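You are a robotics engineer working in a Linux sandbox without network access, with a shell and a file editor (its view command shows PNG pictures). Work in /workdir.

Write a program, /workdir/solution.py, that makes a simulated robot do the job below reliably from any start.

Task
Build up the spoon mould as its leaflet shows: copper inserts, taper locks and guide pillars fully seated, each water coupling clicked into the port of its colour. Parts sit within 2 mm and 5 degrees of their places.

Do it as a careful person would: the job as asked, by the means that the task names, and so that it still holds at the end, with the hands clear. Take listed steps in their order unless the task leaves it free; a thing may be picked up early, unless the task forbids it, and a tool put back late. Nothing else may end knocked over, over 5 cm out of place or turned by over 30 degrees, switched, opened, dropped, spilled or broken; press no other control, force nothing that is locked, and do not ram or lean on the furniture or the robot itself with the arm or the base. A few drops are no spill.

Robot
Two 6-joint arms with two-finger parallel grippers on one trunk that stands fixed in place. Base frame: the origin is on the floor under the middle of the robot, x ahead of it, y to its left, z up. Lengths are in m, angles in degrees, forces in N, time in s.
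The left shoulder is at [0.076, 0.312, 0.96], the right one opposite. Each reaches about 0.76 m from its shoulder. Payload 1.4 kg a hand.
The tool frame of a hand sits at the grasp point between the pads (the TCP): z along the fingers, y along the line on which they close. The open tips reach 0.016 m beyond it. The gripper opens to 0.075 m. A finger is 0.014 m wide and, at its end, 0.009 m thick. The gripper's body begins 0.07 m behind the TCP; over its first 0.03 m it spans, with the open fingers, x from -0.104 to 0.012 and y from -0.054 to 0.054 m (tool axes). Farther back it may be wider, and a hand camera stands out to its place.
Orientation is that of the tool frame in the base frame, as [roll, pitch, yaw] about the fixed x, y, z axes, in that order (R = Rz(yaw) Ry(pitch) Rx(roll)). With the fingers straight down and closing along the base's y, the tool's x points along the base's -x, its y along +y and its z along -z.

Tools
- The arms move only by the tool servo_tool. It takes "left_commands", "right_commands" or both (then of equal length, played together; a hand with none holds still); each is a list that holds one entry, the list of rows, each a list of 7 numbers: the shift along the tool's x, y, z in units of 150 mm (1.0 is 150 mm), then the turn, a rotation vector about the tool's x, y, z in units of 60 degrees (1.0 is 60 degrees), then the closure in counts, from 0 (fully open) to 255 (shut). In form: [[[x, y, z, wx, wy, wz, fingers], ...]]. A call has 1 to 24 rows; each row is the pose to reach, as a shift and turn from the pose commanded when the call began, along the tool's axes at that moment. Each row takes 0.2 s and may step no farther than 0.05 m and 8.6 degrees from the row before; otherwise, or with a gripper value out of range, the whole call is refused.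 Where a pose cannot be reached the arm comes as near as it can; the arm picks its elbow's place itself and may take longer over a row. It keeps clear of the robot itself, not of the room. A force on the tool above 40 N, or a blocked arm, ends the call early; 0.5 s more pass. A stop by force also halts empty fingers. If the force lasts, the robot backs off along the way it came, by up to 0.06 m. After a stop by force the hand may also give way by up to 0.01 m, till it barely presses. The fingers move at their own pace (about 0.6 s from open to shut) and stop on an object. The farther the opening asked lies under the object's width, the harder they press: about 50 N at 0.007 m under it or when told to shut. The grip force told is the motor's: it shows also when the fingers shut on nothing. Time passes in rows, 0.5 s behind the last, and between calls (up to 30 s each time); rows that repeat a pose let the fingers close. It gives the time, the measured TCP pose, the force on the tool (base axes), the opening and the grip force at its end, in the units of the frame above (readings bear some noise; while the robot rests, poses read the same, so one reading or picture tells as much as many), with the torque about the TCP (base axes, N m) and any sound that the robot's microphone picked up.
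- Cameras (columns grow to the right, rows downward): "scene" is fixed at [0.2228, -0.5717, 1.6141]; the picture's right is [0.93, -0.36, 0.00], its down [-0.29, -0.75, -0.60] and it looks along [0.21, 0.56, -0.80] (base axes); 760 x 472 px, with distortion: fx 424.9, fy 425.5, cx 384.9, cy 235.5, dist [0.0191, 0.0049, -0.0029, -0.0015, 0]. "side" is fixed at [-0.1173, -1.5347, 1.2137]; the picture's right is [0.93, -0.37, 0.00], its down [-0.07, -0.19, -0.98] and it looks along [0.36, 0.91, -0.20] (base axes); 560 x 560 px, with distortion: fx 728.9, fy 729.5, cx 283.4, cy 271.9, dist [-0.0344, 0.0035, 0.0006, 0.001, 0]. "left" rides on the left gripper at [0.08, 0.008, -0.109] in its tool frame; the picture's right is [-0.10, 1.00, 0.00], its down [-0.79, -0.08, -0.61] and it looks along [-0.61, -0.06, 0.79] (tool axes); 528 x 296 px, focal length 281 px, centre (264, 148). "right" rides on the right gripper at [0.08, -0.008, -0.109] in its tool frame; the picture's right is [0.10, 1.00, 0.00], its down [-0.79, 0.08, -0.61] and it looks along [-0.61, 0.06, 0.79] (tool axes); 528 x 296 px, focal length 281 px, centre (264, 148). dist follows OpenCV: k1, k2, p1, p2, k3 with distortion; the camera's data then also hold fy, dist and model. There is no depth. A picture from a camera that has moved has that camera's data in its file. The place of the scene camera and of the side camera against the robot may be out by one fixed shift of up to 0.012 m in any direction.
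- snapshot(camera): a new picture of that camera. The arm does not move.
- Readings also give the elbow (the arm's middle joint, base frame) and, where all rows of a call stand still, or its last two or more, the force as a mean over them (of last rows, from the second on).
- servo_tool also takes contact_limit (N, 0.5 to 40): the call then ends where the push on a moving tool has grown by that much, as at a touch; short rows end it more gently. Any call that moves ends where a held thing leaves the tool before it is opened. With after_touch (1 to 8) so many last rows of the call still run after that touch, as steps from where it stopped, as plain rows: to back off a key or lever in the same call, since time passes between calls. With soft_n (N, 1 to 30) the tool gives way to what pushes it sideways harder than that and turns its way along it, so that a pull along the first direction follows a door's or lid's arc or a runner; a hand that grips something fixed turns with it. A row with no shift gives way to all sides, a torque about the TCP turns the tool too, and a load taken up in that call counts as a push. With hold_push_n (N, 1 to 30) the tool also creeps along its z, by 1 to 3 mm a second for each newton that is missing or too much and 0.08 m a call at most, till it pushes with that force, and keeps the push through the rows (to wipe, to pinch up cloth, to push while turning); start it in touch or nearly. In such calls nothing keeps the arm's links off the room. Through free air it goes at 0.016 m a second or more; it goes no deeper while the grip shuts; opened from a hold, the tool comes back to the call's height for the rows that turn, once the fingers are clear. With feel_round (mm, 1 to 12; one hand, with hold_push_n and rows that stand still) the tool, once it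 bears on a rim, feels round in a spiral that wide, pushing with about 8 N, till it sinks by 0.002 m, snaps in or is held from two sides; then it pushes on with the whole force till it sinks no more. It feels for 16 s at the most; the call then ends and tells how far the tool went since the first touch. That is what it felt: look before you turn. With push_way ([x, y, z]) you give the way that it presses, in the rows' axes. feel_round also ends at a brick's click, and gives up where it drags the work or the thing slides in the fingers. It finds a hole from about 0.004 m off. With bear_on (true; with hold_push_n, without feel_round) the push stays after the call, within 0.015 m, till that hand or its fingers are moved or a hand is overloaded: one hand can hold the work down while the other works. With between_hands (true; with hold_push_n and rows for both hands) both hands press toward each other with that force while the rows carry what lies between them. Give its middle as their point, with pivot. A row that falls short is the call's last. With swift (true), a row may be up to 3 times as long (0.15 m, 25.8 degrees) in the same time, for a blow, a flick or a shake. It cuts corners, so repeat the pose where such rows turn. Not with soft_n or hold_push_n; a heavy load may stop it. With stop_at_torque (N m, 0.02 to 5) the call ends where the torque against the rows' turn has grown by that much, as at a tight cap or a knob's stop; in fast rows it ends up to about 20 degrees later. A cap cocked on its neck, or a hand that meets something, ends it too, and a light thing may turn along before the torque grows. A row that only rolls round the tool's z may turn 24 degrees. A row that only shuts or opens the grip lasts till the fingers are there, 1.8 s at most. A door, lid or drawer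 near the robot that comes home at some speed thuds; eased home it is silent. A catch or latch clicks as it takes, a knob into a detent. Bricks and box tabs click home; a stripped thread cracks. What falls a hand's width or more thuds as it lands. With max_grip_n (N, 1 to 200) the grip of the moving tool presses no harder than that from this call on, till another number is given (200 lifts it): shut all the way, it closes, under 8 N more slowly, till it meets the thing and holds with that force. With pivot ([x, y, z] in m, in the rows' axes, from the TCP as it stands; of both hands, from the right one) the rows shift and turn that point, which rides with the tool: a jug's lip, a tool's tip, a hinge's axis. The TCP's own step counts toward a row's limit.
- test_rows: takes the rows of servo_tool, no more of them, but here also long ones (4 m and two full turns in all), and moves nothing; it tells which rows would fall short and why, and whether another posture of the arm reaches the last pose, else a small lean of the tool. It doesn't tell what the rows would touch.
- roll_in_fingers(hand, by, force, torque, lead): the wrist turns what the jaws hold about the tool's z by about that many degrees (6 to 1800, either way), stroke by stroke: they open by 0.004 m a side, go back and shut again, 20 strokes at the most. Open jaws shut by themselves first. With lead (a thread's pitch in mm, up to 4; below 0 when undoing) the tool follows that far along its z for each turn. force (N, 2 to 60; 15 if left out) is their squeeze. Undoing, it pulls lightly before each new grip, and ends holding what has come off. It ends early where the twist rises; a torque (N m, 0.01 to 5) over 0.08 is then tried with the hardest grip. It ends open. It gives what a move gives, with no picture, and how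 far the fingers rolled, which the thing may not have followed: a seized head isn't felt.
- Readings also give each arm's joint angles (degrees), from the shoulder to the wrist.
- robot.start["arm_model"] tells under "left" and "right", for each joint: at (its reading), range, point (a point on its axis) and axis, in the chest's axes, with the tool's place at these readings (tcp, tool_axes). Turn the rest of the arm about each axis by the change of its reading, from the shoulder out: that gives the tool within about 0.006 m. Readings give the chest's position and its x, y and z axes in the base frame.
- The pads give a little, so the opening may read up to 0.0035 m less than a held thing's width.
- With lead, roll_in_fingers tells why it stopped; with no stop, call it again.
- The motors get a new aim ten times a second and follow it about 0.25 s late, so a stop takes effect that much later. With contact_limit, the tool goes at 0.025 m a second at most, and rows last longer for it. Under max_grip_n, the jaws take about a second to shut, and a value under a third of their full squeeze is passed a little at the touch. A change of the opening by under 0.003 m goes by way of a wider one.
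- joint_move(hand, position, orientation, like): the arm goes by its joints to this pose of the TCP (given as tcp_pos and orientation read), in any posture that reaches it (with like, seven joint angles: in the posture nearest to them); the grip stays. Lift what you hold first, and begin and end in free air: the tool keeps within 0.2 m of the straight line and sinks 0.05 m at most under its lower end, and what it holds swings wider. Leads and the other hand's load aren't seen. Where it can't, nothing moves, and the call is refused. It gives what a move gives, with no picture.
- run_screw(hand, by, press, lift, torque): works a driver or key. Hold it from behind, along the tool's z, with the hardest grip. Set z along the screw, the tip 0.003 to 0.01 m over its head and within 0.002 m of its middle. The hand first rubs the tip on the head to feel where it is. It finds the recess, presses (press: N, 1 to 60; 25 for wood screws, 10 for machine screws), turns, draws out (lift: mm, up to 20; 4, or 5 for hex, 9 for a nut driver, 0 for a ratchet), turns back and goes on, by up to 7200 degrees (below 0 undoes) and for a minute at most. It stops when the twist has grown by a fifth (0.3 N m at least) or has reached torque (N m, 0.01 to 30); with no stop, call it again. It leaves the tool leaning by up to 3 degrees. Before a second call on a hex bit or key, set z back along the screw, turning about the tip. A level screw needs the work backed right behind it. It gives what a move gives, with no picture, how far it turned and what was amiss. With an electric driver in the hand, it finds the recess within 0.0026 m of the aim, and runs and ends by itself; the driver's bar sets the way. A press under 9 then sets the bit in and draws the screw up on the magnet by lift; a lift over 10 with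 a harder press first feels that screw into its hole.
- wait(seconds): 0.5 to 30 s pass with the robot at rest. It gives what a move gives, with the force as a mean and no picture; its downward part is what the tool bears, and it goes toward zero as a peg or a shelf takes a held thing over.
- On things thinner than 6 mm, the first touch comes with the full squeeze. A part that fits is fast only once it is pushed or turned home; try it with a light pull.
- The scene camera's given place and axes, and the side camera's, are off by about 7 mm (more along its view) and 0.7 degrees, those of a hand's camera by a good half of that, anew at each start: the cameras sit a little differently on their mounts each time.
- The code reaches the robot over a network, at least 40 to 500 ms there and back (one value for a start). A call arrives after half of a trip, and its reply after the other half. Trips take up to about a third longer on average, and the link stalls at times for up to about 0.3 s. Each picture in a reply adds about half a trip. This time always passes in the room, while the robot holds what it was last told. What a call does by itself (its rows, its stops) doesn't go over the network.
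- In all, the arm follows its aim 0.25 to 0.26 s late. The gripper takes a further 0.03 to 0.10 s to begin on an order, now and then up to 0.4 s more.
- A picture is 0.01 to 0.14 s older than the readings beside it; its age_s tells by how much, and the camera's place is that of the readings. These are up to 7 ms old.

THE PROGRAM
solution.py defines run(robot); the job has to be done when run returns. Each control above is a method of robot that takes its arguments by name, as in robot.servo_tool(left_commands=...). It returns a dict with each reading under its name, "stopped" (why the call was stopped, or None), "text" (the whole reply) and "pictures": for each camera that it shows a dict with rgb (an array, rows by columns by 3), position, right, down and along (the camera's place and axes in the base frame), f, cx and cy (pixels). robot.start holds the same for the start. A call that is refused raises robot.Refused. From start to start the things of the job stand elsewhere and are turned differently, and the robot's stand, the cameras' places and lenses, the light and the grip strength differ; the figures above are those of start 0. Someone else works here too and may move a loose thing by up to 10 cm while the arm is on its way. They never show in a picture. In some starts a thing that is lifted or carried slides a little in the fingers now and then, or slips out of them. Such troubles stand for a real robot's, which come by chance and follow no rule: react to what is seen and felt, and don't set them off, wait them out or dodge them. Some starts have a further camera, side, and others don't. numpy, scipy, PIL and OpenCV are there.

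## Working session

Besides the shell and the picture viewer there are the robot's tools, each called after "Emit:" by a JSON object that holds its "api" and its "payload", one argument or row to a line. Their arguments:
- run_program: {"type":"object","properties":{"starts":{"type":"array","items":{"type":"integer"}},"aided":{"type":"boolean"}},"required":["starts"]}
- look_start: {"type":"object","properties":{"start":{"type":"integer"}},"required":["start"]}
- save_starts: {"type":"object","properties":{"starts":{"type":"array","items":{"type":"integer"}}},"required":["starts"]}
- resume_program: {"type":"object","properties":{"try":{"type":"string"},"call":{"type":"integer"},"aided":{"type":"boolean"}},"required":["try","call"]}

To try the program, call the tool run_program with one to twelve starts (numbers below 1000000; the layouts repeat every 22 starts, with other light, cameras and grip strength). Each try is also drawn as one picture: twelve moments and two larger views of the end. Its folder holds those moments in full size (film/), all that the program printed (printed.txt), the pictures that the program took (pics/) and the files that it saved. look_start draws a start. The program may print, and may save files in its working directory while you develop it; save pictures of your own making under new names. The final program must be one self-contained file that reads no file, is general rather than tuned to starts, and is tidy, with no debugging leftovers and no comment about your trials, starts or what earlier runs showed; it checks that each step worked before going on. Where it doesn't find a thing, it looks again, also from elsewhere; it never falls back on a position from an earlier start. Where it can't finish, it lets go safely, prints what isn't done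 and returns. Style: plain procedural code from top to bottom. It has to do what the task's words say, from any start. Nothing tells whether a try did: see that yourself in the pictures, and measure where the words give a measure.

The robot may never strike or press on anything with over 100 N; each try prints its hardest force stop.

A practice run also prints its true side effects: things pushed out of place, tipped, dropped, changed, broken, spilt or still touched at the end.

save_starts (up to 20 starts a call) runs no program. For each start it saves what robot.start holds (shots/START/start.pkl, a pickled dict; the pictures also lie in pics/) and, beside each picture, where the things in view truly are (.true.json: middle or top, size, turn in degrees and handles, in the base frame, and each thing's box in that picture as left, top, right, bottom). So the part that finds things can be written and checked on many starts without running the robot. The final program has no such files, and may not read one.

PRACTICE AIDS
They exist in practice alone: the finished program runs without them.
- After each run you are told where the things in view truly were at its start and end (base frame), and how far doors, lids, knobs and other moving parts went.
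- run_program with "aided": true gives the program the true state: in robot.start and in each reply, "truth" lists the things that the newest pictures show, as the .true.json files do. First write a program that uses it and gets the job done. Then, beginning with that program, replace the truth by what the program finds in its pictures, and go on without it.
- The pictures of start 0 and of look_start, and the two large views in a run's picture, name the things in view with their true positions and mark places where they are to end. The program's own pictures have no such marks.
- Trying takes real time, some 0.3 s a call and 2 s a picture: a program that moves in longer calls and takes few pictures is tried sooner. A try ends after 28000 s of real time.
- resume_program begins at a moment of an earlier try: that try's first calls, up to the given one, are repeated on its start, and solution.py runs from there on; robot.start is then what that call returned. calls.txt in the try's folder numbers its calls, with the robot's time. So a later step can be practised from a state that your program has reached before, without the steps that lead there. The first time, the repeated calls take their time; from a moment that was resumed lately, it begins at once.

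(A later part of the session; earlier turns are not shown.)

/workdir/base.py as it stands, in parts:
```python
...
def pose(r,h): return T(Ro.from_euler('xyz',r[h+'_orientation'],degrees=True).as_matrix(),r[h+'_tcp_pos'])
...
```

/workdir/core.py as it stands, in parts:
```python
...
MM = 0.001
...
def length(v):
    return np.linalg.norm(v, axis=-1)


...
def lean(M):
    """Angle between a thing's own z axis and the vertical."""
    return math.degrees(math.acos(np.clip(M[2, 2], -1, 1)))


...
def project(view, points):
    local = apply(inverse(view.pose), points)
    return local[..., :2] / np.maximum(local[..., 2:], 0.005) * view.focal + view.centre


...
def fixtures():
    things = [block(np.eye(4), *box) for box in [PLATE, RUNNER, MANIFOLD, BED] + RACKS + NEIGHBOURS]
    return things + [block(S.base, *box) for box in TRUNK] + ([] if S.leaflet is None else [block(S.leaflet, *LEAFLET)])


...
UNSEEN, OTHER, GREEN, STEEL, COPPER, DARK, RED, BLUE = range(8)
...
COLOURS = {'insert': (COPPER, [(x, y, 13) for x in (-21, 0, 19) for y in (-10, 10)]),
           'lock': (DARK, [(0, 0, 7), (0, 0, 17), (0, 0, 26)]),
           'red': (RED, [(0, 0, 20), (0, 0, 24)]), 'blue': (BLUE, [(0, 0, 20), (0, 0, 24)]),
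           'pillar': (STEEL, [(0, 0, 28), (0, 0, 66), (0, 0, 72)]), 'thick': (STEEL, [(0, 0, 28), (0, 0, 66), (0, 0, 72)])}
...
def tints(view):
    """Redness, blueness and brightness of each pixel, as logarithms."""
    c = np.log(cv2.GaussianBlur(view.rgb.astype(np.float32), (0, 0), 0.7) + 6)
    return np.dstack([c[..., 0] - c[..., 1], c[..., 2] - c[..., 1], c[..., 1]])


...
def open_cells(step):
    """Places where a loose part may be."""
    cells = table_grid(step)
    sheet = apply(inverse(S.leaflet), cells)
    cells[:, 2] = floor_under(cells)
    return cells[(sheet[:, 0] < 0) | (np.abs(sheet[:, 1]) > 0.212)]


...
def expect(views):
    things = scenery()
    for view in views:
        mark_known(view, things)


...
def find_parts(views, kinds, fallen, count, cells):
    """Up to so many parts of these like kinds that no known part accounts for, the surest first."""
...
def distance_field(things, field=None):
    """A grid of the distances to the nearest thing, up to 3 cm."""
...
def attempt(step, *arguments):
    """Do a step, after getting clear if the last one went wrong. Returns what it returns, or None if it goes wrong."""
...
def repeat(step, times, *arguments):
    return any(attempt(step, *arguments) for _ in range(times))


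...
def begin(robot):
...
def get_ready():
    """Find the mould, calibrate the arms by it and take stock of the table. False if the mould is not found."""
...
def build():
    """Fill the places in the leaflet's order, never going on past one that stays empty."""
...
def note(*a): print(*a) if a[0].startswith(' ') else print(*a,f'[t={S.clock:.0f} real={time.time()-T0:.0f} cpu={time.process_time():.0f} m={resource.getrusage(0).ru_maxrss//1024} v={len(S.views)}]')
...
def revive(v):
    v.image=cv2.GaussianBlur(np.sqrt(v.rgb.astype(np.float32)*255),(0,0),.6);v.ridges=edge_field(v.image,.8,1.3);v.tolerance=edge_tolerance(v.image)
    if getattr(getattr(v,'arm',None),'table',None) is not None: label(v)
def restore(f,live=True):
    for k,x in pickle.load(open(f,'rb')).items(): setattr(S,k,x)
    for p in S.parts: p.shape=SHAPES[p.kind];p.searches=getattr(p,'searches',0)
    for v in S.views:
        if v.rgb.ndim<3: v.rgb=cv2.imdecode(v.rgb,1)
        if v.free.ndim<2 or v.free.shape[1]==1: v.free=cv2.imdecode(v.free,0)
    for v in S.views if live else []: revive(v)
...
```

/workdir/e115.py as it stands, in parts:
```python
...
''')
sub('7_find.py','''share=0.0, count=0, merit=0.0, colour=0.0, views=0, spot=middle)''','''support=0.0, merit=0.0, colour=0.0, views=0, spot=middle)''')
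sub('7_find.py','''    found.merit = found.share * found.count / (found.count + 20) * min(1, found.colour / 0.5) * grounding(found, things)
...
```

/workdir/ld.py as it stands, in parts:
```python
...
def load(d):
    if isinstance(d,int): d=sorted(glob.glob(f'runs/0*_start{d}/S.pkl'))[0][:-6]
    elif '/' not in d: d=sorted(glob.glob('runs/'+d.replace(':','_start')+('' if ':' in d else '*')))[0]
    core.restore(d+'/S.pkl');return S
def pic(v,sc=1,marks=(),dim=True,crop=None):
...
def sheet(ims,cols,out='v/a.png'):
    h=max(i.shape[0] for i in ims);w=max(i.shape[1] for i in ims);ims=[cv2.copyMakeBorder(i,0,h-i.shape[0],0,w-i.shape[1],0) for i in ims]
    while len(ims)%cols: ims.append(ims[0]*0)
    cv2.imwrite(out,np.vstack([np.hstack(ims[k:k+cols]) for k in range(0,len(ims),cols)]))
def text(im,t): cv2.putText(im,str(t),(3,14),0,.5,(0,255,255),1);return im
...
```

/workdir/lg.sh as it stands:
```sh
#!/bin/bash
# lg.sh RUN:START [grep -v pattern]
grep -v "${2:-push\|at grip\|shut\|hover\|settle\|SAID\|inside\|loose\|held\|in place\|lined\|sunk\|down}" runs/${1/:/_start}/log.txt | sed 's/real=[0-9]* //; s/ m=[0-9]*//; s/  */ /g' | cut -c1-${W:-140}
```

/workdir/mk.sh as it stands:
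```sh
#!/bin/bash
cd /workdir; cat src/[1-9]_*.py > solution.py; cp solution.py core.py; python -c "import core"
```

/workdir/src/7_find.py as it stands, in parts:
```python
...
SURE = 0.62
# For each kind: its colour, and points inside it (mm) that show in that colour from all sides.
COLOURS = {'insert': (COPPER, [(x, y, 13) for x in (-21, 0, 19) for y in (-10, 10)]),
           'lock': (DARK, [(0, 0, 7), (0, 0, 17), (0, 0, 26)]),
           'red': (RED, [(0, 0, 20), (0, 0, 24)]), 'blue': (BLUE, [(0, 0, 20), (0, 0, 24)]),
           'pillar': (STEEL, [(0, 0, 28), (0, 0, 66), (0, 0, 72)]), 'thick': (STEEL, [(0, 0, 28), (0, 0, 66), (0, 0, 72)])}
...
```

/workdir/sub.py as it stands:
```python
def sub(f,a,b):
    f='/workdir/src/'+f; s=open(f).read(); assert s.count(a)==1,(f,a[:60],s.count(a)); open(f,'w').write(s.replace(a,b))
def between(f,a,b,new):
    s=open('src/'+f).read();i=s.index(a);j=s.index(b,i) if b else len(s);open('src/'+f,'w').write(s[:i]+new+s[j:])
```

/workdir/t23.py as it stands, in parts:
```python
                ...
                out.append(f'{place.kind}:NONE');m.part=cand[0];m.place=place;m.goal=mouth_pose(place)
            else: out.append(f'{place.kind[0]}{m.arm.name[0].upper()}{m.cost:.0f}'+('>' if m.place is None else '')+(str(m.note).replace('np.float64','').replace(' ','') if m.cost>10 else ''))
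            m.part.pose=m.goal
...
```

View /workdir/v/a.png

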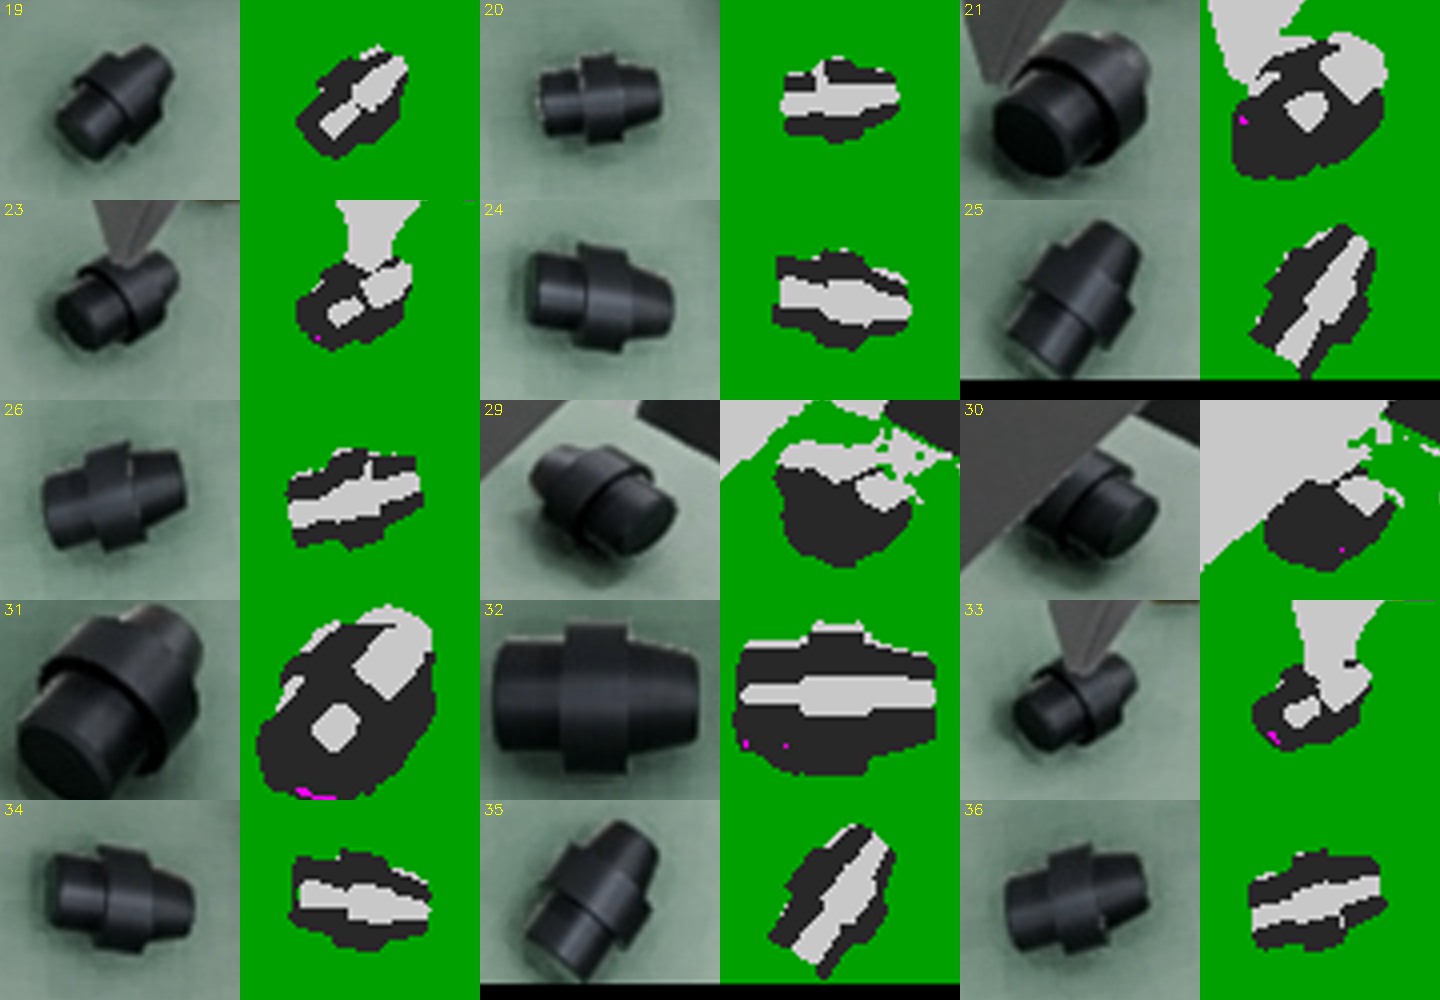

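```bash
cd /workdir; cat > t121.py <<'EOF'
from ld import *
import io,contextlib
OLD=(DARK,[(0,0,7),(0,0,17),(0,0,26)])
NEW=(DARK,[(0,way*r,z) for r,z in ((6,7),(8,17),(5.5,26)) for way in (-1,0,1)])
S=load('053:0');S.field=distance_field(fixtures())
cells=open_cells(.003);cells=cells[length(cells[:,:2]-[-.189,.152])<.125]
for vs in (S.views[19:21],S.views[19:25],S.views[19:]):
  for name,c in (('old',OLD),('new',NEW)):
    COLOURS['lock']=c;expect(vs)
    for fallen in (False,True):
        print(len(vs),name,fallen,[(round(f.merit,2),round(f.colour,2),(f.spot/MM).round().tolist(),round(lean(f.pose))) for f in find_parts(vs,['lock'],fallen,1,cells)])
for d in sorted(glob.glob('runs/052_*')+glob.glob('runs/047_*')):
    core.restore(d+'/S0.pkl');S.field=distance_field(fixtures());vs=S.views;expect(vs);cells=open_cells(.003)
    out=[]
    for name,c in (('old',OLD),('new',NEW)):
        COLOURS['lock']=c
        out.append([(round(f.merit,2),round(f.colour,2),(f.spot[:2]/MM).round().astype(int).tolist()) for f in find_parts(vs,['lock'],False,3,cells)])
    print(d[5:],*out,sep='\n   ',flush=True)
EOF
time python t121.py 2>&1 | sed 's/np.float64//g'
```

```text
2 old False []
2 old True [(0.55, 0.57, [-160.0, 220.0, -5.0], 130)]
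2 new False []
2 new True [(0.74, 0.49, [-184.0, 128.0, -30.0], 88)]
6 old False []
6 old True [(0.42, 0.65, [-186.0, 125.0, -26.0], 99)]
6 new False []
6 new True [(0.87, 0.61, [-185.0, 129.0, -27.0], 91)]
20 old False []
20 old True []
20 new False []
20 new True [(0.86, 0.63, [-185.0, 129.0, -26.0], 91)]
047_start257
   [(0.93, 0.69, [-44, 225]), (0.89, 0.62, [150, 272])]
   [(0.93, 0.75, [-44, 225]), (0.89, 0.73, [150, 272])]
047_start259
   [(0.92, 0.59, [-158, 257]), (0.89, 0.82, [-156, -21])]
   [(0.92, 0.64, [-158, 257]), (0.89, 0.79, [-156, -21])]
047_start260
   [(0.92, 0.63, [216, 252]), (0.86, 0.73, [-78, 293])]
   [(0.92, 0.74, [216, 252]), (0.86, 0.77, [-78, 293])]
047_start261
   [(0.93, 0.71, [-34, 212]), (0.91, 0.92, [-206, -7])]
   [(0.93, 0.73, [-34, 212]), (0.91, 0.89, [-206, -7])]
047_start262
   [(0.89, 0.84, [-167, 261]), (0.89, 0.68, [-55, 269])]
   [(0.89, 0.76, [-167, 261]), (0.89, 0.72, [-55, 269])]
047_start263
   [(0.87, 0.84, [-129, 41]), (0.72, 0.72, [-169, 230])]
   [(0.87, 0.88, [-129, 41]), (0.72, 0.72, [-169, 230])]
047_start279
   [(0.93, 0.71, [150, 271]), (0.91, 0.74, [-44, 225])]
   [(0.93, 0.78, [150, 271]), (0.91, 0.82, [-44, 225])]
047_start282
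   [(0.86, 0.51, [216, 252]), (0.84, 0.79, [-78, 293])]
   [(0.86, 0.64, [216, 252]), (0.84, 0.77, [-78, 293])]
052_start264
   [(0.92, 0.84, [-69, 214]), (0.89, 0.76, [-151, 218])]
   [(0.92, 0.87, [-69, 214]), (0.89, 0.79, [-151, 218])]
052_start265
   [(0.85, 0.75, [137, 275]), (0.77, 0.76, [-167, 167])]
   [(0.85, 0.84, [137, 275]), (0.77, 0.83, [-167, 167])]
052_start266
   [(0.95, 0.92, [-187, 50]), (0.92, 0.77, [-135, 136])]
   [(0.95, 0.89, [-187, 50]), (0.92, 0.83, [-135, 136])]
052_start267
   [(0.91, 0.72, [-31, 276]), (0.87, 0.61, [-192, 250])]
   [(0.91, 0.74, [-31, 276]), (0.87, 0.63, [-192, 250])]
052_start268
   [(0.89, 0.71, [5, 280]), (0.8, 0.67, [-175, 127])]
   [(0.89, 0.72, [5, 280]), (0.8, 0.67, [-175, 127])]
052_start274
   [(0.93, 0.76, [-52, 290]), (0.88, 0.67, [-139, 157])]
   [(0.93, 0.8, [-52, 290]), (0.88, 0.78, [-139, 157])]
052_start301
   [(0.92, 0.62, [150, 272]), (0.92, 0.65, [-44, 225])]
   [(0.92, 0.73, [150, 272]), (0.92, 0.75, [-44, 225])]
052_start304
   [(0.86, 0.73, [-78, 293]), (0.84, 0.55, [216, 252])]
   [(0.86, 0.71, [-78, 293]), (0.84, 0.62, [216, 252])]
real	1m39.012s
user	1m37.755s
sys	0m8.731s
```

```bash
cd /workdir; cat > /tmp/e.py <<'EOF'
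from sub import *
sub('7_find.py',"""           'lock': (DARK, [(0, 0, 7), (0, 0, 17), (0, 0, 26)]),
""","""           'lock': (DARK, [(0, way * r, z) for r, z in ((6, 7), (8, 17), (5.5, 26)) for way in (-1, 0, 1)]),
""")
sub('7_find.py',"# For each kind: its colour, and points inside it (mm) that show in that colour from all sides.\n","# For each kind: its colour, and points inside it (mm) that mostly show in that colour. A lying lock gleams along its axis.\n")
EOF
PYTHONPATH=. python /tmp/e.py; grep -h "examine" runs/0[345]*/log.txt | awk '$4>0.35 && $NF!="" {print}' | grep -v "lean [0-9] " | awk '{k=$2; c[k]=c[k]" "$4"/"$8} END{for(k in c) print k": "c[k]}' | fold -w 200
```

```text
lock:  0.72/0.74 0.64/0.74 0.89/0.81 0.75/0.59 0.73/0.81 0.64/0.74 0.72/0.57 0.71/0.81 0.59/0.89 0.47/0.77 0.87/0.74 0.63/0.37 0.43/0.30 0.51/0.27 0.61/0.34 0.87/0.74 0.42/0.24
insert:  0.74/0.67 0.43/0.86 0.83/0.73 0.82/0.88
pillar:  0.84/0.84 0.44/0.84 0.43/0.63 0.43/0.74 0.79/0.87 0.43/0.84 0.88/0.87 0.84/0.93 0.45/0.52 0.81/0.86 0.52/0.86 0.54/0.86 0.60/0.87 0.47/0.89 0.67/0.84 0.47/0.48 0.37/0.44 0.37/0.89 0.44/0.91 0
.43/0.71 0.76/0.86 0.71/0.86 0.78/0.89 0.60/0.88 0.57/0.83 0.87/0.88 0.85/0.89 0.75/0.87 0.82/0.87 0.84/0.88 0.49/0.76 0.83/0.81
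red:  0.76/0.54 0.79/0.89 0.77/0.89 0.39/0.43 0.69/0.44
blue:  0.84/0.79 0.72/0.84 0.72/0.62 0.79/0.78 0.72/0.89 0.82/0.63 0.70/0.87 0.72/0.70 0.84/0.89 0.88/0.56 0.83/0.56
```

```bash
cd /workdir; ./mk.sh; grep "examine red\|examine blue" runs/0[345]*/log.txt | awk '$5>0.35' | cut -c1-170
```

```text
runs/037_start224/log.txt:   examine red merit 0.76 views 6 colour 0.54 at [102.7 107.1 -16.8] lean 178 [0.76, 0.73]
runs/037_start225/log.txt:   examine blue merit 0.81 views 4 colour 0.67 at [-137.8  187.9  -16.9] lean 0 [0.74]
runs/037_start226/log.txt:   examine red merit 0.79 views 4 colour 0.89 at [ 72.4 183.3 -29.8] lean 92 [0.79, 0.78]
runs/037_start226/log.txt:   examine red merit 0.77 views 4 colour 0.89 at [ 93.6 192.8 -30.6] lean 94 [0.77, 0.76]
runs/037_start227/log.txt:   examine blue merit 0.84 views 8 colour 0.79 at [ 23.3 197.1 -25.6] lean 60 [0.84, 0.84]
runs/038_start231/log.txt:   examine blue merit 0.72 views 8 colour 0.84 at [ 30.  185.5 -28.1] lean 92 [0.72, 0.67]
runs/038_start233/log.txt:   examine blue merit 0.72 views 8 colour 0.62 at [124.5 168.1 -29.8] lean 92 [0.72, 0.68]
runs/038_start233/log.txt:   examine blue merit 0.79 views 4 colour 0.78 at [-138.4  158.4  -29.6] lean 90 [0.79, 0.74]
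runs/038_start236/log.txt:   examine red merit 0.65 views 5 colour 0.62 at [103.6  85.7 -16.7] lean 0 [0.58]
runs/038_start237/log.txt:   examine blue merit 0.74 views 7 colour 0.56 at [ 39.5 178.6 -17.8] lean 0 [0.67]
runs/042_start169/log.txt:   examine blue merit 0.72 views 4 colour 0.89 at [ 53.9 187.5 -31.1] lean 84 [0.72, 0.68]
runs/043_start246/log.txt:   examine red merit 0.39 views 3 colour 0.43 at [ 11.7 138.2   7.7] lean 55 [0.39, 0.27]
runs/043_start246/log.txt:   examine red merit 0.82 views 2 colour 0.50 at [103.9 106.6 -17.1] lean 0 [0.75]
runs/043_start249/log.txt:   examine blue merit 0.82 views 8 colour 0.63 at [ 23.4 197.1 -25.3] lean 60 [0.82, 0.72]
runs/044_start250/log.txt:   examine red merit 0.72 views 4 colour 0.89 at [-162.   137.3  -16.8] lean 0 [0.65]
runs/044_start253/log.txt:   examine blue merit 0.70 views 7 colour 0.87 at [ 30.1 185.4 -28.1] lean 91 [0.7, 0.65]
runs/044_start255/log.txt:   examine blue merit 0.72 views 8 colour 0.70 at [124.8 168.  -30.1] lean 92 [0.72, 0.68]
runs/044_start258/log.txt:   examine red merit 0.69 views 8 colour 0.44 at [102.8  86.4 -17.1] lean 176 [0.69, 0.61]
runs/052_start268/log.txt:   examine red merit 0.85 views 3 colour 0.67 at [103.2 106.7 -16.6] lean 0 [0.78]
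runs/052_start274/log.txt:   examine blue merit 0.84 views 4 colour 0.89 at [130.6 -97.5 -29.9] lean 91 [0.84, 0.79]
runs/052_start274/log.txt:   examine blue merit 0.88 views 4 colour 0.56 at [ 136.8 -140.6  -29. ] lean 92 [0.87, 0.81]
runs/052_start274/log.txt:   examine blue merit 0.83 views 4 colour 0.56 at [ 137.2 -168.5  -30.8] lean 92 [0.8, 0.74]
```

```bash
cd /workdir; cat > exp.py <<'EOF'
begin(S.robot)
get_ready()
for kind in ('lock','pillar','red','insert'):
    place=next(p for p in S.places if p.kind==kind)
    for _ in range(3):
        move=attempt(choose_move,place)
        if move and move.stroke is None and attempt(take,move): break
    else: continue
    note('TAKEN',kind,move.part.pose[:3,3]/MM,move.arm.name)
    attempt(lay_down,move.arm)
    note('LAID',move.part.last_spot/MM if move.part.last_spot is not None else None, move.arm.held is None)
    attempt(search_table,[])
    if move.part.pose is not None: note('FOUND',move.part.pose[:3,3]/MM,lean(move.part.pose))
for part in S.parts:
    repeat(free_up, 5, part)
    repeat(empty_hands, 4)
build()
repeat(clear_hands, 3)
print([place.kind for place in S.places if place.part is None])
EOF
cp exp.py exp_054.py
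```

```text
(no output)
```

Emit:
{"api": "run_program", "payload": {
  "starts": [0,2,5,9]
}}

```text
start 0: the program ran to its end; ended at 1028 s after 585 calls; force stops 0; side effects: none; picture: runs/054_start0/film.png
truly, at the start (base frame, m): cavity insert middle [0.721, 0.311, 0.752], turned 8.0 degrees; cavity insert middle [0.422, 0.098, 0.752], turned 101.0 degrees; cavity insert middle [0.421, -0.011, 0.752], turned 151.0 degrees; cavity insert middle [0.51, -0.257, 0.752], turned 62.0 degrees; guide pillar middle [0.379, -0.101, 0.778], turned -5.0 degrees; guide pillar middle [0.416, -0.16, 0.778], turned -19.0 degrees; guide pillar middle [0.45, -0.098, 0.778], turned -113.0 degrees; thick guide pillar middle [0.633, -0.253, 0.778], turned 47.0 degrees; taper lock middle [0.506, 0.264, 0.757], turned 145.0 degrees; taper lock middle [0.424, 0.268, 0.757], turned 79.0 degrees; blue water coupling middle [0.476, 0.203, 0.763], turned -105.0 degrees; red water coupling middle [0.657, 0.236, 0.763], turned -169.0 degrees; blue hose plug middle [0.396, -0.388, 0.747], turned 180.0 degrees; yellow hose plug middle [0.436, -0.388, 0.747], turned 180.0 degrees; blue hose plug middle [0.476, -0.388, 0.747], turned 180.0 degrees; yellow hose plug middle [0.516, -0.388, 0.747], turned 180.0 degrees
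truly, at the end (base frame, m): cavity insert middle [0.544, 0.003, 0.779], turned -90.0 degrees; cavity insert middle [0.606, 0.097, 0.779], turned 90.0 degrees; cavity insert middle [0.606, 0.003, 0.779], turned -90.0 degrees; cavity insert middle [0.544, 0.097, 0.779], turned 90.0 degrees; guide pillar middle [0.641, -0.052, 0.792], turned 8.0 degrees; guide pillar middle [0.641, 0.152, 0.792], turned 41.0 degrees; guide pillar middle [0.509, 0.152, 0.792], turned -108.0 degrees; thick guide pillar middle [0.509, -0.052, 0.792], turned 58.0 degrees; taper lock middle [0.503, 0.05, 0.786], turned 131.0 degrees; taper lock middle [0.647, 0.05, 0.786], turned 124.0 degrees; blue water coupling middle [0.551, 0.198, 0.783], turned 135.0 degrees; red water coupling middle [0.599, 0.198, 0.783], turned 115.0 degrees; blue hose plug middle [0.396, -0.388, 0.747], turned 180.0 degrees; yellow hose plug middle [0.436, -0.388, 0.747], turned 180.0 degrees; blue hose plug middle [0.476, -0.388, 0.747], turned 180.0 degrees; yellow hose plug middle [0.516, -0.388, 0.747], turned 180.0 degrees

[]
END [t=1028 real=1046 cpu=117 m=483 v=97]

start 2: the program ran to its end; ended at 1133 s after 558 calls; force stops 0; side effects: none; picture: runs/054_start2/film.png
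truly, at the start (base frame, m): cavity insert middle [0.369, 0.223, 0.752], turned -66.0 degrees; cavity insert middle [0.628, 0.189, 0.752], turned 168.0 degrees; cavity insert middle [0.351, -0.049, 0.752], turned 179.0 degrees; cavity insert middle [0.417, -0.161, 0.752], turned 138.0 degrees; guide pillar middle [0.391, -0.274, 0.778], turned -171.0 degrees; guide pillar middle [0.507, -0.178, 0.778], turned -108.0 degrees; guide pillar middle [0.63, -0.007, 0.778], turned 101.0 degrees; thick guide pillar middle [0.495, -0.321, 0.778], turned -66.0 degrees; taper lock middle [0.389, 0.136, 0.757], turned 94.0 degrees; taper lock middle [0.337, 0.05, 0.757], turned -130.0 degrees; blue water coupling middle [0.479, 0.282, 0.763], turned -163.0 degrees; red water coupling middle [0.441, 0.228, 0.763], turned -5.0 degrees; blue hose plug middle [0.346, -0.438, 0.747], turned 180.0 degrees; yellow hose plug middle [0.386, -0.438, 0.747], turned 180.0 degrees; blue hose plug middle [0.426, -0.438, 0.747], turned 180.0 degrees; yellow hose plug middle [0.466, -0.438, 0.747], turned 180.0 degrees
truly, at the end (base frame, m): cavity insert middle [0.556, -0.047, 0.779], turned -90.0 degrees; cavity insert middle [0.494, -0.047, 0.779], turned -90.0 degrees; cavity insert middle [0.556, 0.047, 0.779], turned 90.0 degrees; cavity insert middle [0.494, 0.047, 0.779], turned 90.0 degrees; guide pillar middle [0.591, 0.102, 0.792], turned 160.0 degrees; guide pillar middle [0.459, 0.102, 0.792], turned -67.0 degrees; guide pillar middle [0.591, -0.102, 0.792], turned 86.0 degrees; thick guide pillar middle [0.459, -0.102, 0.792], turned -126.0 degrees; taper lock middle [0.453, 0.0, 0.786], turned 19.0 degrees; taper lock middle [0.597, 0.0, 0.786], turned -25.0 degrees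; blue water coupling middle [0.501, 0.148, 0.783], turned 77.0 degrees; red water coupling middle [0.549, 0.149, 0.783], turned 34.0 degrees; blue hose plug middle [0.346, -0.438, 0.747], turned 180.0 degrees; yellow hose plug middle [0.386, -0.438, 0.747], turned 180.0 degrees; blue hose plug middle [0.426, -0.438, 0.747], turned 180.0 degrees; yellow hose plug middle [0.466, -0.438, 0.747], turned 180.0 degrees

[]
END [t=1132 real=1110 cpu=127 m=482 v=97]

start 5: the program ran to its end; ended at 1158 s after 586 calls; force stops 0; side effects: none; picture: runs/054_start5/film.png
truly, at the start (base frame, m): cavity insert middle [0.64, 0.09, 0.752], turned -80.0 degrees; cavity insert middle [0.347, 0.11, 0.752], turned -56.0 degrees; cavity insert middle [0.387, -0.141, 0.752], turned 132.0 degrees; cavity insert middle [0.359, -0.003, 0.752], turned 36.0 degrees; guide pillar middle [0.648, 0.008, 0.778], turned 109.0 degrees; guide pillar middle [0.594, -0.06, 0.778], turned -4.0 degrees; guide pillar middle [0.501, -0.228, 0.778], turned 82.0 degrees; thick guide pillar middle [0.648, -0.195, 0.778], turned -140.0 degrees; taper lock middle [0.422, 0.368, 0.757], turned 23.0 degrees; taper lock middle [0.335, 0.204, 0.757], turned -65.0 degrees; blue water coupling middle [0.386, 0.289, 0.763], turned 117.0 degrees; red water coupling middle [0.488, 0.316, 0.763], turned -70.0 degrees; blue hose plug middle [0.346, -0.338, 0.747], turned 180.0 degrees; yellow hose plug middle [0.386, -0.338, 0.747], turned 180.0 degrees; blue hose plug middle [0.426, -0.338, 0.747], turned 180.0 degrees; yellow hose plug middle [0.466, -0.338, 0.747], turned 180.0 degrees
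truly, at the end (base frame, m): cavity insert middle [0.494, 0.053, 0.779], turned -90.0 degrees; cavity insert middle [0.494, 0.147, 0.779], turned 90.0 degrees; cavity insert middle [0.556, 0.053, 0.779], turned -90.0 degrees; cavity insert middle [0.556, 0.147, 0.779], turned 90.0 degrees; guide pillar middle [0.591, -0.002, 0.792], turned 64.0 degrees; guide pillar middle [0.459, 0.202, 0.792], turned 133.0 degrees; guide pillar middle [0.591, 0.202, 0.792], turned 66.0 degrees; thick guide pillar middle [0.459, -0.002, 0.792], turned -141.0 degrees; taper lock middle [0.453, 0.1, 0.786], turned -98.0 degrees; taper lock middle [0.597, 0.1, 0.786], turned -35.0 degrees; blue water coupling middle [0.501, 0.248, 0.783], turned -153.0 degrees; red water coupling middle [0.549, 0.248, 0.783], turned -40.0 degrees; blue hose plug middle [0.346, -0.338, 0.747], turned 180.0 degrees; yellow hose plug middle [0.386, -0.338, 0.747], turned 180.0 degrees; blue hose plug middle [0.426, -0.338, 0.747], turned 180.0 degrees; yellow hose plug middle [0.466, -0.338, 0.747], turned 180.0 degrees

[]
END [t=1158 real=1133 cpu=115 m=481 v=101]

start 9: the program ran to its end; ended at 1474 s after 416 calls; force stops 0; side effects: none; picture: runs/054_start9/film.png
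truly, at the start (base frame, m): cavity insert middle [0.42, -0.181, 0.752], turned 2.0 degrees; cavity insert middle [0.369, 0.054, 0.752], turned 145.0 degrees; cavity insert middle [0.368, -0.047, 0.752], turned -98.0 degrees; cavity insert middle [0.33, -0.138, 0.752], turned -47.0 degrees; guide pillar middle [0.433, -0.262, 0.778], turned -129.0 degrees; guide pillar middle [0.503, -0.299, 0.778], turned -164.0 degrees; guide pillar middle [0.648, -0.135, 0.778], turned 128.0 degrees; thick guide pillar middle [0.675, -0.255, 0.778], turned 179.0 degrees; taper lock middle [0.407, 0.237, 0.757], turned 65.0 degrees; taper lock middle [0.391, 0.175, 0.757], turned 142.0 degrees; blue water coupling middle [0.462, 0.288, 0.763], turned 97.0 degrees; red water coupling middle [0.348, 0.284, 0.763], turned -64.0 degrees; blue hose plug middle [0.346, -0.438, 0.747], turned 180.0 degrees; yellow hose plug middle [0.386, -0.438, 0.747], turned 180.0 degrees; blue hose plug middle [0.426, -0.438, 0.747], turned 180.0 degrees; yellow hose plug middle [0.466, -0.438, 0.747], turned 180.0 degrees
truly, at the end (base frame, m): cavity insert middle [0.42, -0.181, 0.752], turned 2.0 degrees; cavity insert middle [0.337, 0.092, 0.752], turned 88.0 degrees; cavity insert middle [0.368, -0.047, 0.752], turned -98.0 degrees; cavity insert middle [0.33, -0.138, 0.752], turned -47.0 degrees; guide pillar middle [0.433, -0.262, 0.778], turned -129.0 degrees; guide pillar middle [0.189, -0.083, 0.056], turned -171.0 degrees; guide pillar middle [0.648, -0.135, 0.778], turned 128.0 degrees; thick guide pillar middle [0.675, -0.255, 0.778], turned 179.0 degrees; taper lock middle [0.407, 0.237, 0.757], turned 65.0 degrees; taper lock middle [0.318, -0.3, 0.755], turned 6.0 degrees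; blue water coupling middle [0.462, 0.288, 0.763], turned 97.0 degrees; red water coupling middle [0.334, 0.168, 0.75], turned -178.0 degrees

dev limit
END [t=1474 real=2607 cpu=1504 m=566 v=120]
```

```bash
cd /workdir; rm exp.py; for n in 0 2 5 9; do echo == $n; grep "TAKEN\|LAID\|FOUND\|Trying" runs/054_start$n/log.txt | sed 's/real=[0-9]* //; s/ m=[0-9]*//; s/  */ /g' | cut -c1-130; done; W=150 ./lg.sh 054:9 | sed -n '/LAID/,$p' | head -60
```

```text
== 0
TAKEN lock [-68.9 213.7 -39.5] left [t=112 cpu=28 v=18]
LAID [-189.8 154.1 -33.1] True [t=127 cpu=29 v=19]
FOUND [-198.1 146.6 -27.2] 89.82152072021074 [t=144 cpu=36 v=23]
TAKEN pillar [-125.1 -147.1 -40. ] left [t=168 cpu=38 v=24]
LAID [-188.1 306.9 -35.3] True [t=182 cpu=39 v=25]
FOUND [-188.2 297.7 -25.8] 95.55618461967089 [t=200 cpu=48 v=29]
TAKEN red [ 82.5 185. -40.6] left [t=228 cpu=49 v=30]
LAID [-131. 280. -37.9] True [t=240 cpu=50 v=31]
FOUND [-117.2 277. -29.7] 92.70219079956858 [t=267 cpu=57 v=36]
TAKEN insert [-152.4 47.9 -40.4] left [t=287 cpu=60 v=37]
LAID [-187.6 46.4 -28.3] True [t=298 cpu=61 v=38]
FOUND [-188. 46.8 -39.7] 0.011594394916613642 [t=306 cpu=62 v=40]
== 2
TAKEN lock [-134.7 135.7 -39.9] left [t=132 cpu=29 v=18]
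LAID [-190.5 153.4 -34.8] True [t=145 cpu=30 v=19]
FOUND [-182.1 144.4 -27.9] 88.4964368622756 [t=165 cpu=36 v=23]
TAKEN pillar [ -18.1 -178.3 -40.2] left [t=192 cpu=37 v=24]
LAID [-187.7 -126.6 -32. ] True [t=205 cpu=38 v=25]
FOUND [-190.5 -132.2 -25.3] 94.99279458638934 [t=257 cpu=64 v=31]
TAKEN red [-84.2 226.8 -39.6] left [t=284 cpu=65 v=32]
LAID [-187.8 290.7 -37.1] True [t=295 cpu=66 v=33]
FOUND [-195.3 293.8 -28.1] 92.60482186636634 [t=326 cpu=74 v=38]
TAKEN insert [102.8 188.9 -39.8] left [t=346 cpu=76 v=39]
LAID [-128.2 120.2 -18. ] True [t=361 cpu=77 v=40]
FOUND [-128.5 124.6 -39.9] 0.02917272859887385 [t=372 cpu=78 v=42]
== 5
TAKEN lock [-102.3 267.2 -39.2] left [t=132 cpu=26 v=18]
LAID [-190.5 244.8 -38.1] True [t=148 cpu=27 v=19]
FOUND [-191.2 244.3 -40.1] 0.02838484325369732 [t=158 cpu=28 v=21]
TAKEN pillar [ 68.5 -159.6 -39.8] left [t=183 cpu=30 v=22]
LAID [-205.5 -168.2 -35.9] True [t=196 cpu=31 v=23]
FOUND [-201.8 -141.7 -26.3] 94.67624474501191 [t=218 cpu=41 v=27]
TAKEN red [-36.8 215.9 -39.7] left [t=242 cpu=42 v=28]
LAID [-129.3 280.9 -39.6] True [t=254 cpu=43 v=29]
FOUND [-129.4 279.6 -40. ] 0.026630761361668844 [t=276 cpu=53 v=33]
TAKEN insert [-178.3 10. -40. ] left [t=300 cpu=55 v=34]
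LAID [-187.6 -6.3 -30.8] True [t=310 cpu=56 v=35]
FOUND [-188.9 -6.8 -39.9] 0.01880738096472355 [t=318 cpu=57 v=37]
== 9
TAKEN lock [-133.7 174.5 -39.3] right [t=165 cpu=54 v=20]
LAID [-193.4 -266.8 -33.7] True [t=183 cpu=55 v=21]
FOUND [-210.3 -284.4 -17.8] 117.02799951206131 [t=209 cpu=63 v=25]
TAKEN pillar [ -22.3 -297.6 -39.9] right [t=227 cpu=65 v=26]
LAID [-190.1 -231. -35.7] True [t=239 cpu=65 v=27]
TAKEN red [-177.1 283.6 -40.5] left [t=580 cpu=437 v=52]
LAID [-188.5 129.2 -38.4] True [t=598 cpu=437 v=53]
FOUND [-189.2 144.1 -30.5] 88.70031065835545 [t=843 cpu=791 v=74]
TAKEN insert [-155.3 53.8 -40.3] left [t=898 cpu=799 v=76]
LAID [-188.8 85.7 -17.2] True [t=909 cpu=800 v=77]
FOUND [-187.8 91.8 -40.2] 0.015759496897047375 [t=1105 cpu=1130 v=93]
LAID [-193.4 -266.8 -33.7] True [t=183 cpu=55 v=21]
 stock lock fallen=True merit 0.67 views 2 colour 0.58 at [-205.7 -298.6 -28.8] lean 87 [0.67, 0.56]
 examine lock merit 0.83 views 4 colour 0.59 at [-206.8 -299.3 -25.6] lean 117 [0.79, 0.63]
 claim lock merit 0.83 at [-206.8 -299.3 -25.6] lean 117 [0.79, 0.63]
FOUND [-210.3 -284.4 -17.8] 117.02799951206131 [t=209 cpu=63 v=25]
TAKEN pillar [ -22.3 -297.6 -39.9] right [t=227 cpu=65 v=26]
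LAID [-190.1 -231. -35.7] True [t=239 cpu=65 v=27]
 stock pillar fallen=True merit 0.51 views 2 colour 0.67 at [ -36.2 -139. -17.4] lean 96 [0.51, 0.1]
 examine pillar merit 0.40 views 4 colour 0.59 at [ -36.4 -138.8 -18.3] lean 96 [0.39, 0.09]
 stock pillar fallen=True merit 0.55 views 3 colour 0.87 at [-51.1 12.1 14.4] lean 96 [0.55, 0.51]
 stock pillar fallen=True merit 0.52 views 4 colour 0.88 at [-14.6 -15.3 13. ] lean 95 [0.52, 0.46]
 examine pillar merit 0.45 views 5 colour 0.91 at [-51. 12.4 14.3] lean 96 [0.42, 0.41]
 examine pillar merit 0.48 views 7 colour 0.90 at [-10. -10.7 8.4] lean 85 [0.43, 0.0]
 stock pillar fallen=False merit 0.41 views 1 colour 0.53 at [ 101.1 -216.9 24.6] lean 0 [0.41]
 stock pillar fallen=True merit 0.54 views 1 colour 0.67 at [ 155.2 -138.4 36.5] lean 154 [0.54, 0.0]
 examine pillar merit 0.44 views 4 colour 0.70 at [ 158.1 -137.9 36.8] lean 150 [0.44, 0.29]
TAKEN red [-177.1 283.6 -40.5] left [t=580 cpu=437 v=52]
LAID [-188.5 129.2 -38.4] True [t=598 cpu=437 v=53]
 stock red fallen=False merit 0.43 views 2 colour 0.80 at [-191.5 167.2 -16.8] lean 0 [0.43]
 stock pillar fallen=False merit 0.51 views 1 colour 0.67 at [-84.3 163.7 11.7] lean 0 [0.51]
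 stock red fallen=True merit 0.65 views 2 colour 0.80 at [-185.5 167.1 -27.4] lean 94 [0.65, 0.64]
 stock pillar fallen=True merit 0.64 views 1 colour 0.73 at [-16.9 53.4 17.9] lean 116 [0.64, 0.43]
 stock pillar fallen=True merit 0.58 views 1 colour 0.67 at [-51.6 63. 14.4] lean 119 [0.58, 0.5]
 examine red merit 0.56 views 4 colour 0.33 at [-190. 167.1 -29.9] lean 89 [0.53, 0.32]
 examine pillar merit 0.51 views 3 colour 0.88 at [ 4.3 15.5 14.1] lean 87 [0.51, 0.48]
 examine pillar merit 0.30 views 7 colour 0.88 at [-50. 63.4 13.3] lean 61 [0.3, 0.0]
 stock red fallen=True merit 0.46 views 5 colour 0.45 at [-193.2 167.6 -30.4] lean 95 [0.46, 0.2]
 stock pillar fallen=True merit 0.48 views 4 colour 0.59 at [-190.4 -106. -3.1] lean 96 [0.48, 0.2]
 stock pillar fallen=True merit 0.43 views 6 colour 0.91 at [-2.2 -4.8 20.2] lean 80 [0.43, 0.41]
 stock pillar fallen=True merit 0.41 views 8 colour 0.94 at [-11.2 12.9 12.8] lean 85 [0.41, 0.39]
 examine pillar merit 0.34 views 6 colour 0.41 at [-189.8 -106.1 -2.8] lean 96 [0.31, 0.11]
 stock red fallen=True merit 0.46 views 5 colour 0.45 at [-193.2 167.6 -30.4] lean 95 [0.46, 0.2]
 claim red merit 0.56 at [-190. 167.1 -29.9] lean 89 [0.53, 0.32]
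 ends v69 share 0.84 d 0.20 el 1 [[0.8899999856948853, 0.5799999833106995], [-0.0, -0.0]] 1.29
 claim pillar merit 0.51 at [ 4.3 15.5 14.1] lean 87 [0.51, 0.48]
FOUND [-189.2 144.1 -30.5] 88.70031065835545 [t=843 cpu=791 v=74]
TAKEN insert [-155.3 53.8 -40.3] left [t=898 cpu=799 v=76]
LAID [-188.8 85.7 -17.2] True [t=909 cpu=800 v=77]
 stock insert fallen=False merit 0.84 views 2 colour 0.80 at [-187.8 91.8 -28.2] lean 0 [0.84, 0.66]
 claim insert merit 0.84 at [-187.8 91.8 -28.2] lean 0 [0.84, 0.66]
 stock pillar fallen=True merit 0.58 views 2 colour 0.80 at [-50.9 -16.8 18.5] lean 96 [0.58, 0.48]
 stock pillar fallen=True merit 0.56 views 1 colour 0.67 at [-28.1 43.1 13.9] lean 102 [0.56, 0.35]
 stock pillar fallen=True merit 0.47 views 1 colour 0.67 at [ -2.6 166. 4.5] lean 96 [0.47, 0.43]
 stock pillar fallen=True merit 0.45 views 1 colour 0.73 at [-92.9 141. -14.2] lean 96 [0.45, 0.15]
 stock pillar fallen=True merit 0.41 views 2 colour 0.80 at [-24.7 -20.7 13.9] lean 105 [0.41, 0.38]
 examine pillar merit 0.46 views 4 colour 0.89 at [-50.9 -17.6 18.4] lean 95 [0.45, 0.4]
 examine pillar merit 0.54 views 4 colour 0.90 at [-25. 41.9 0.5] lean 82 [0.52, 0.0]
 stock pillar fallen=False merit 0.44 views 2 colour 0.53 at [ 104.9 -108.8 -2.3] lean 0 [0.44]
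 examine pillar merit 0.45 views 4 colour 0.62 at [ 100.5 -108.8 12.5] lean 12 [0.37, 0.25]
 stock pillar fallen=True merit 0.40 views 5 colour 0.43 at [ -55.3 -183.8 -15.1] lean 65 [0.4, 0.08]
 claim pillar merit 0.54 at [-25. 41.9 0.5] lean 82 [0.52, 0.0]
FOUND [-187.8 91.8 -40.2] 0.015759496897047375 [t=1105 cpu=1130 v=93]
MOVE pillar [-19.5 4.7] -> [-180.2 316.6] left 24.0 (1, (0, -80.0, 70, 0), [0, 0], 19.9, 4.1) [t=1105 cpu=1142 v=93]
 stock pillar fallen=True merit 0.44 views 2 colour 0.80 at [-45.8 37.3 18.9] lean 84 [0.44, 0.29]
 examine pillar merit 0.54 views 3 colour 0.87 at [-11.8 25.6 4.6] lean 87 [0.52, 0.47]
 stock pillar fallen=True merit 0.44 views 6 colour 0.89 at [10.6 11.1 9.9] lean 84 [0.44, 0.42]
 examine pillar merit 0.51 views 8 colour 0.91 at [9.5 9.4 8.7] lean 84 [0.47, 0.0]
 gap? red [-189.2 144.1] [4 1] 0.89 106
 claim pillar merit 0.54 at [-11.8 25.6 4.6] lean 87 [0.52, 0.47]
MOVE pillar [-49.7 24.9] -> [-171.6 -359.8] right 83.1 (1, (0, 120.0, 70, 0), [60, 0], 77.9, 4.2) [t=1306 cpu=1382 v=108]
```

```bash
cd /workdir; grep "claim" runs/0[345]*/log.txt | awk '$5<0.63' | cut -c1-150 | sed 's/  */ /g'
```

```text
runs/044_start250/log.txt: claim pillar merit 0.60 at [-145.2 -290.8 -2.9] lean 0 [0.53]
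runs/044_start252/log.txt: claim pillar merit 0.52 at [ 190.1 -302.2 -28.7] lean 101 [0.52, 0.44]
runs/044_start252/log.txt: claim pillar merit 0.54 at [ 186.2 -298.9 -28.2] lean 94 [0.54, 0.43]
runs/044_start252/log.txt: claim pillar merit 0.60 at [ 176.5 -298.3 -31.2] lean 93 [0.6, 0.44]
runs/044_start252/log.txt: claim pillar merit 0.47 at [ 176.3 -302.1 -24.3] lean 99 [0.47, 0.44]
runs/044_start256/log.txt: claim pillar merit 0.47 at [103.3 28.2 -30.9] lean 90 [0.47, 0.28]
runs/047_start260/log.txt: claim pillar merit 0.60 at [131.3 206.2 -29.6] lean 84 [0.59, 0.58]
runs/052_start301/log.txt: claim lock merit 0.59 at [143.4 199. -28. ] lean 95 [0.59, 0.57]
runs/052_start301/log.txt: claim lock merit 0.58 at [144.3 12.5 -22.8] lean 0 [0.44]
runs/052_start301/log.txt: claim lock merit 0.61 at [144.5 29.1 -25.9] lean 91 [0.6, 0.47]
runs/054_start9/log.txt: claim red merit 0.56 at [-190. 167.1 -29.9] lean 89 [0.53, 0.32]
runs/054_start9/log.txt: claim pillar merit 0.51 at [ 4.3 15.5 14.1] lean 87 [0.51, 0.48]
runs/054_start9/log.txt: claim pillar merit 0.54 at [-25. 41.9 0.5] lean 82 [0.52, 0.0]
runs/054_start9/log.txt: claim pillar merit 0.54 at [-11.8 25.6 4.6] lean 87 [0.52, 0.47]
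```

```bash
cd /workdir; cat > t122.py <<'EOF'
from ld import *
pal=np.array([[0,0,0],[255,0,255],[0,160,0],[200,200,200],[255,140,60],[40,40,40],[255,0,0],[0,0,255]],np.uint8)
core.restore('runs/054_start9/S.pkl',False)
P=np.array([-.190,.167,-.030])
ims=[]
for i,v in enumerate(S.views):
    if not 52<=i<74: continue
    u=project(v,P)
    if not (0<u[0]<528 and 0<u[1]<296): continue
    revive(v)
    a=text(pic(v,4,crop=(u,240,200),dim=False),i)
    w=Record(**vars(v));w.rgb=pal[v.labels]
    ims+= [a,pic(w,4,crop=(u,240,200),dim=False)]
    print(i,(tints(v)-v.arm.table)[int(u[1]),int(u[0])],v.rgb[int(u[1]),int(u[0])],bool(v.placed))
sheet(ims[:24],6)
EOF
python t122.py
```

```text
52 [ 1.12 -0.21 -0.67] [204  67  45] True
53 [ 0.72 -0.   -0.23] [219 120 106] True
54 [ 0.63  0.05 -0.15] [212 122 115] True
55 [ 0.69  0.03 -0.15] [220 121 113] True
56 [ 0.73 -0.   -0.24] [213 109  96] True
62 [0.5  0.06 0.09] [242 168 162] True
67 [0.56 0.03 0.02] [255 178 165] True
68 [ 0.71  0.02 -0.24] [206 108 100] True
69 [ 0.56  0.05 -0.08] [215 137 130] True
70 [ 1.75 -1.47 -1.52] [164  27   1] True
71 [ 1.7  -1.44 -1.44] [171  28   0] True
```

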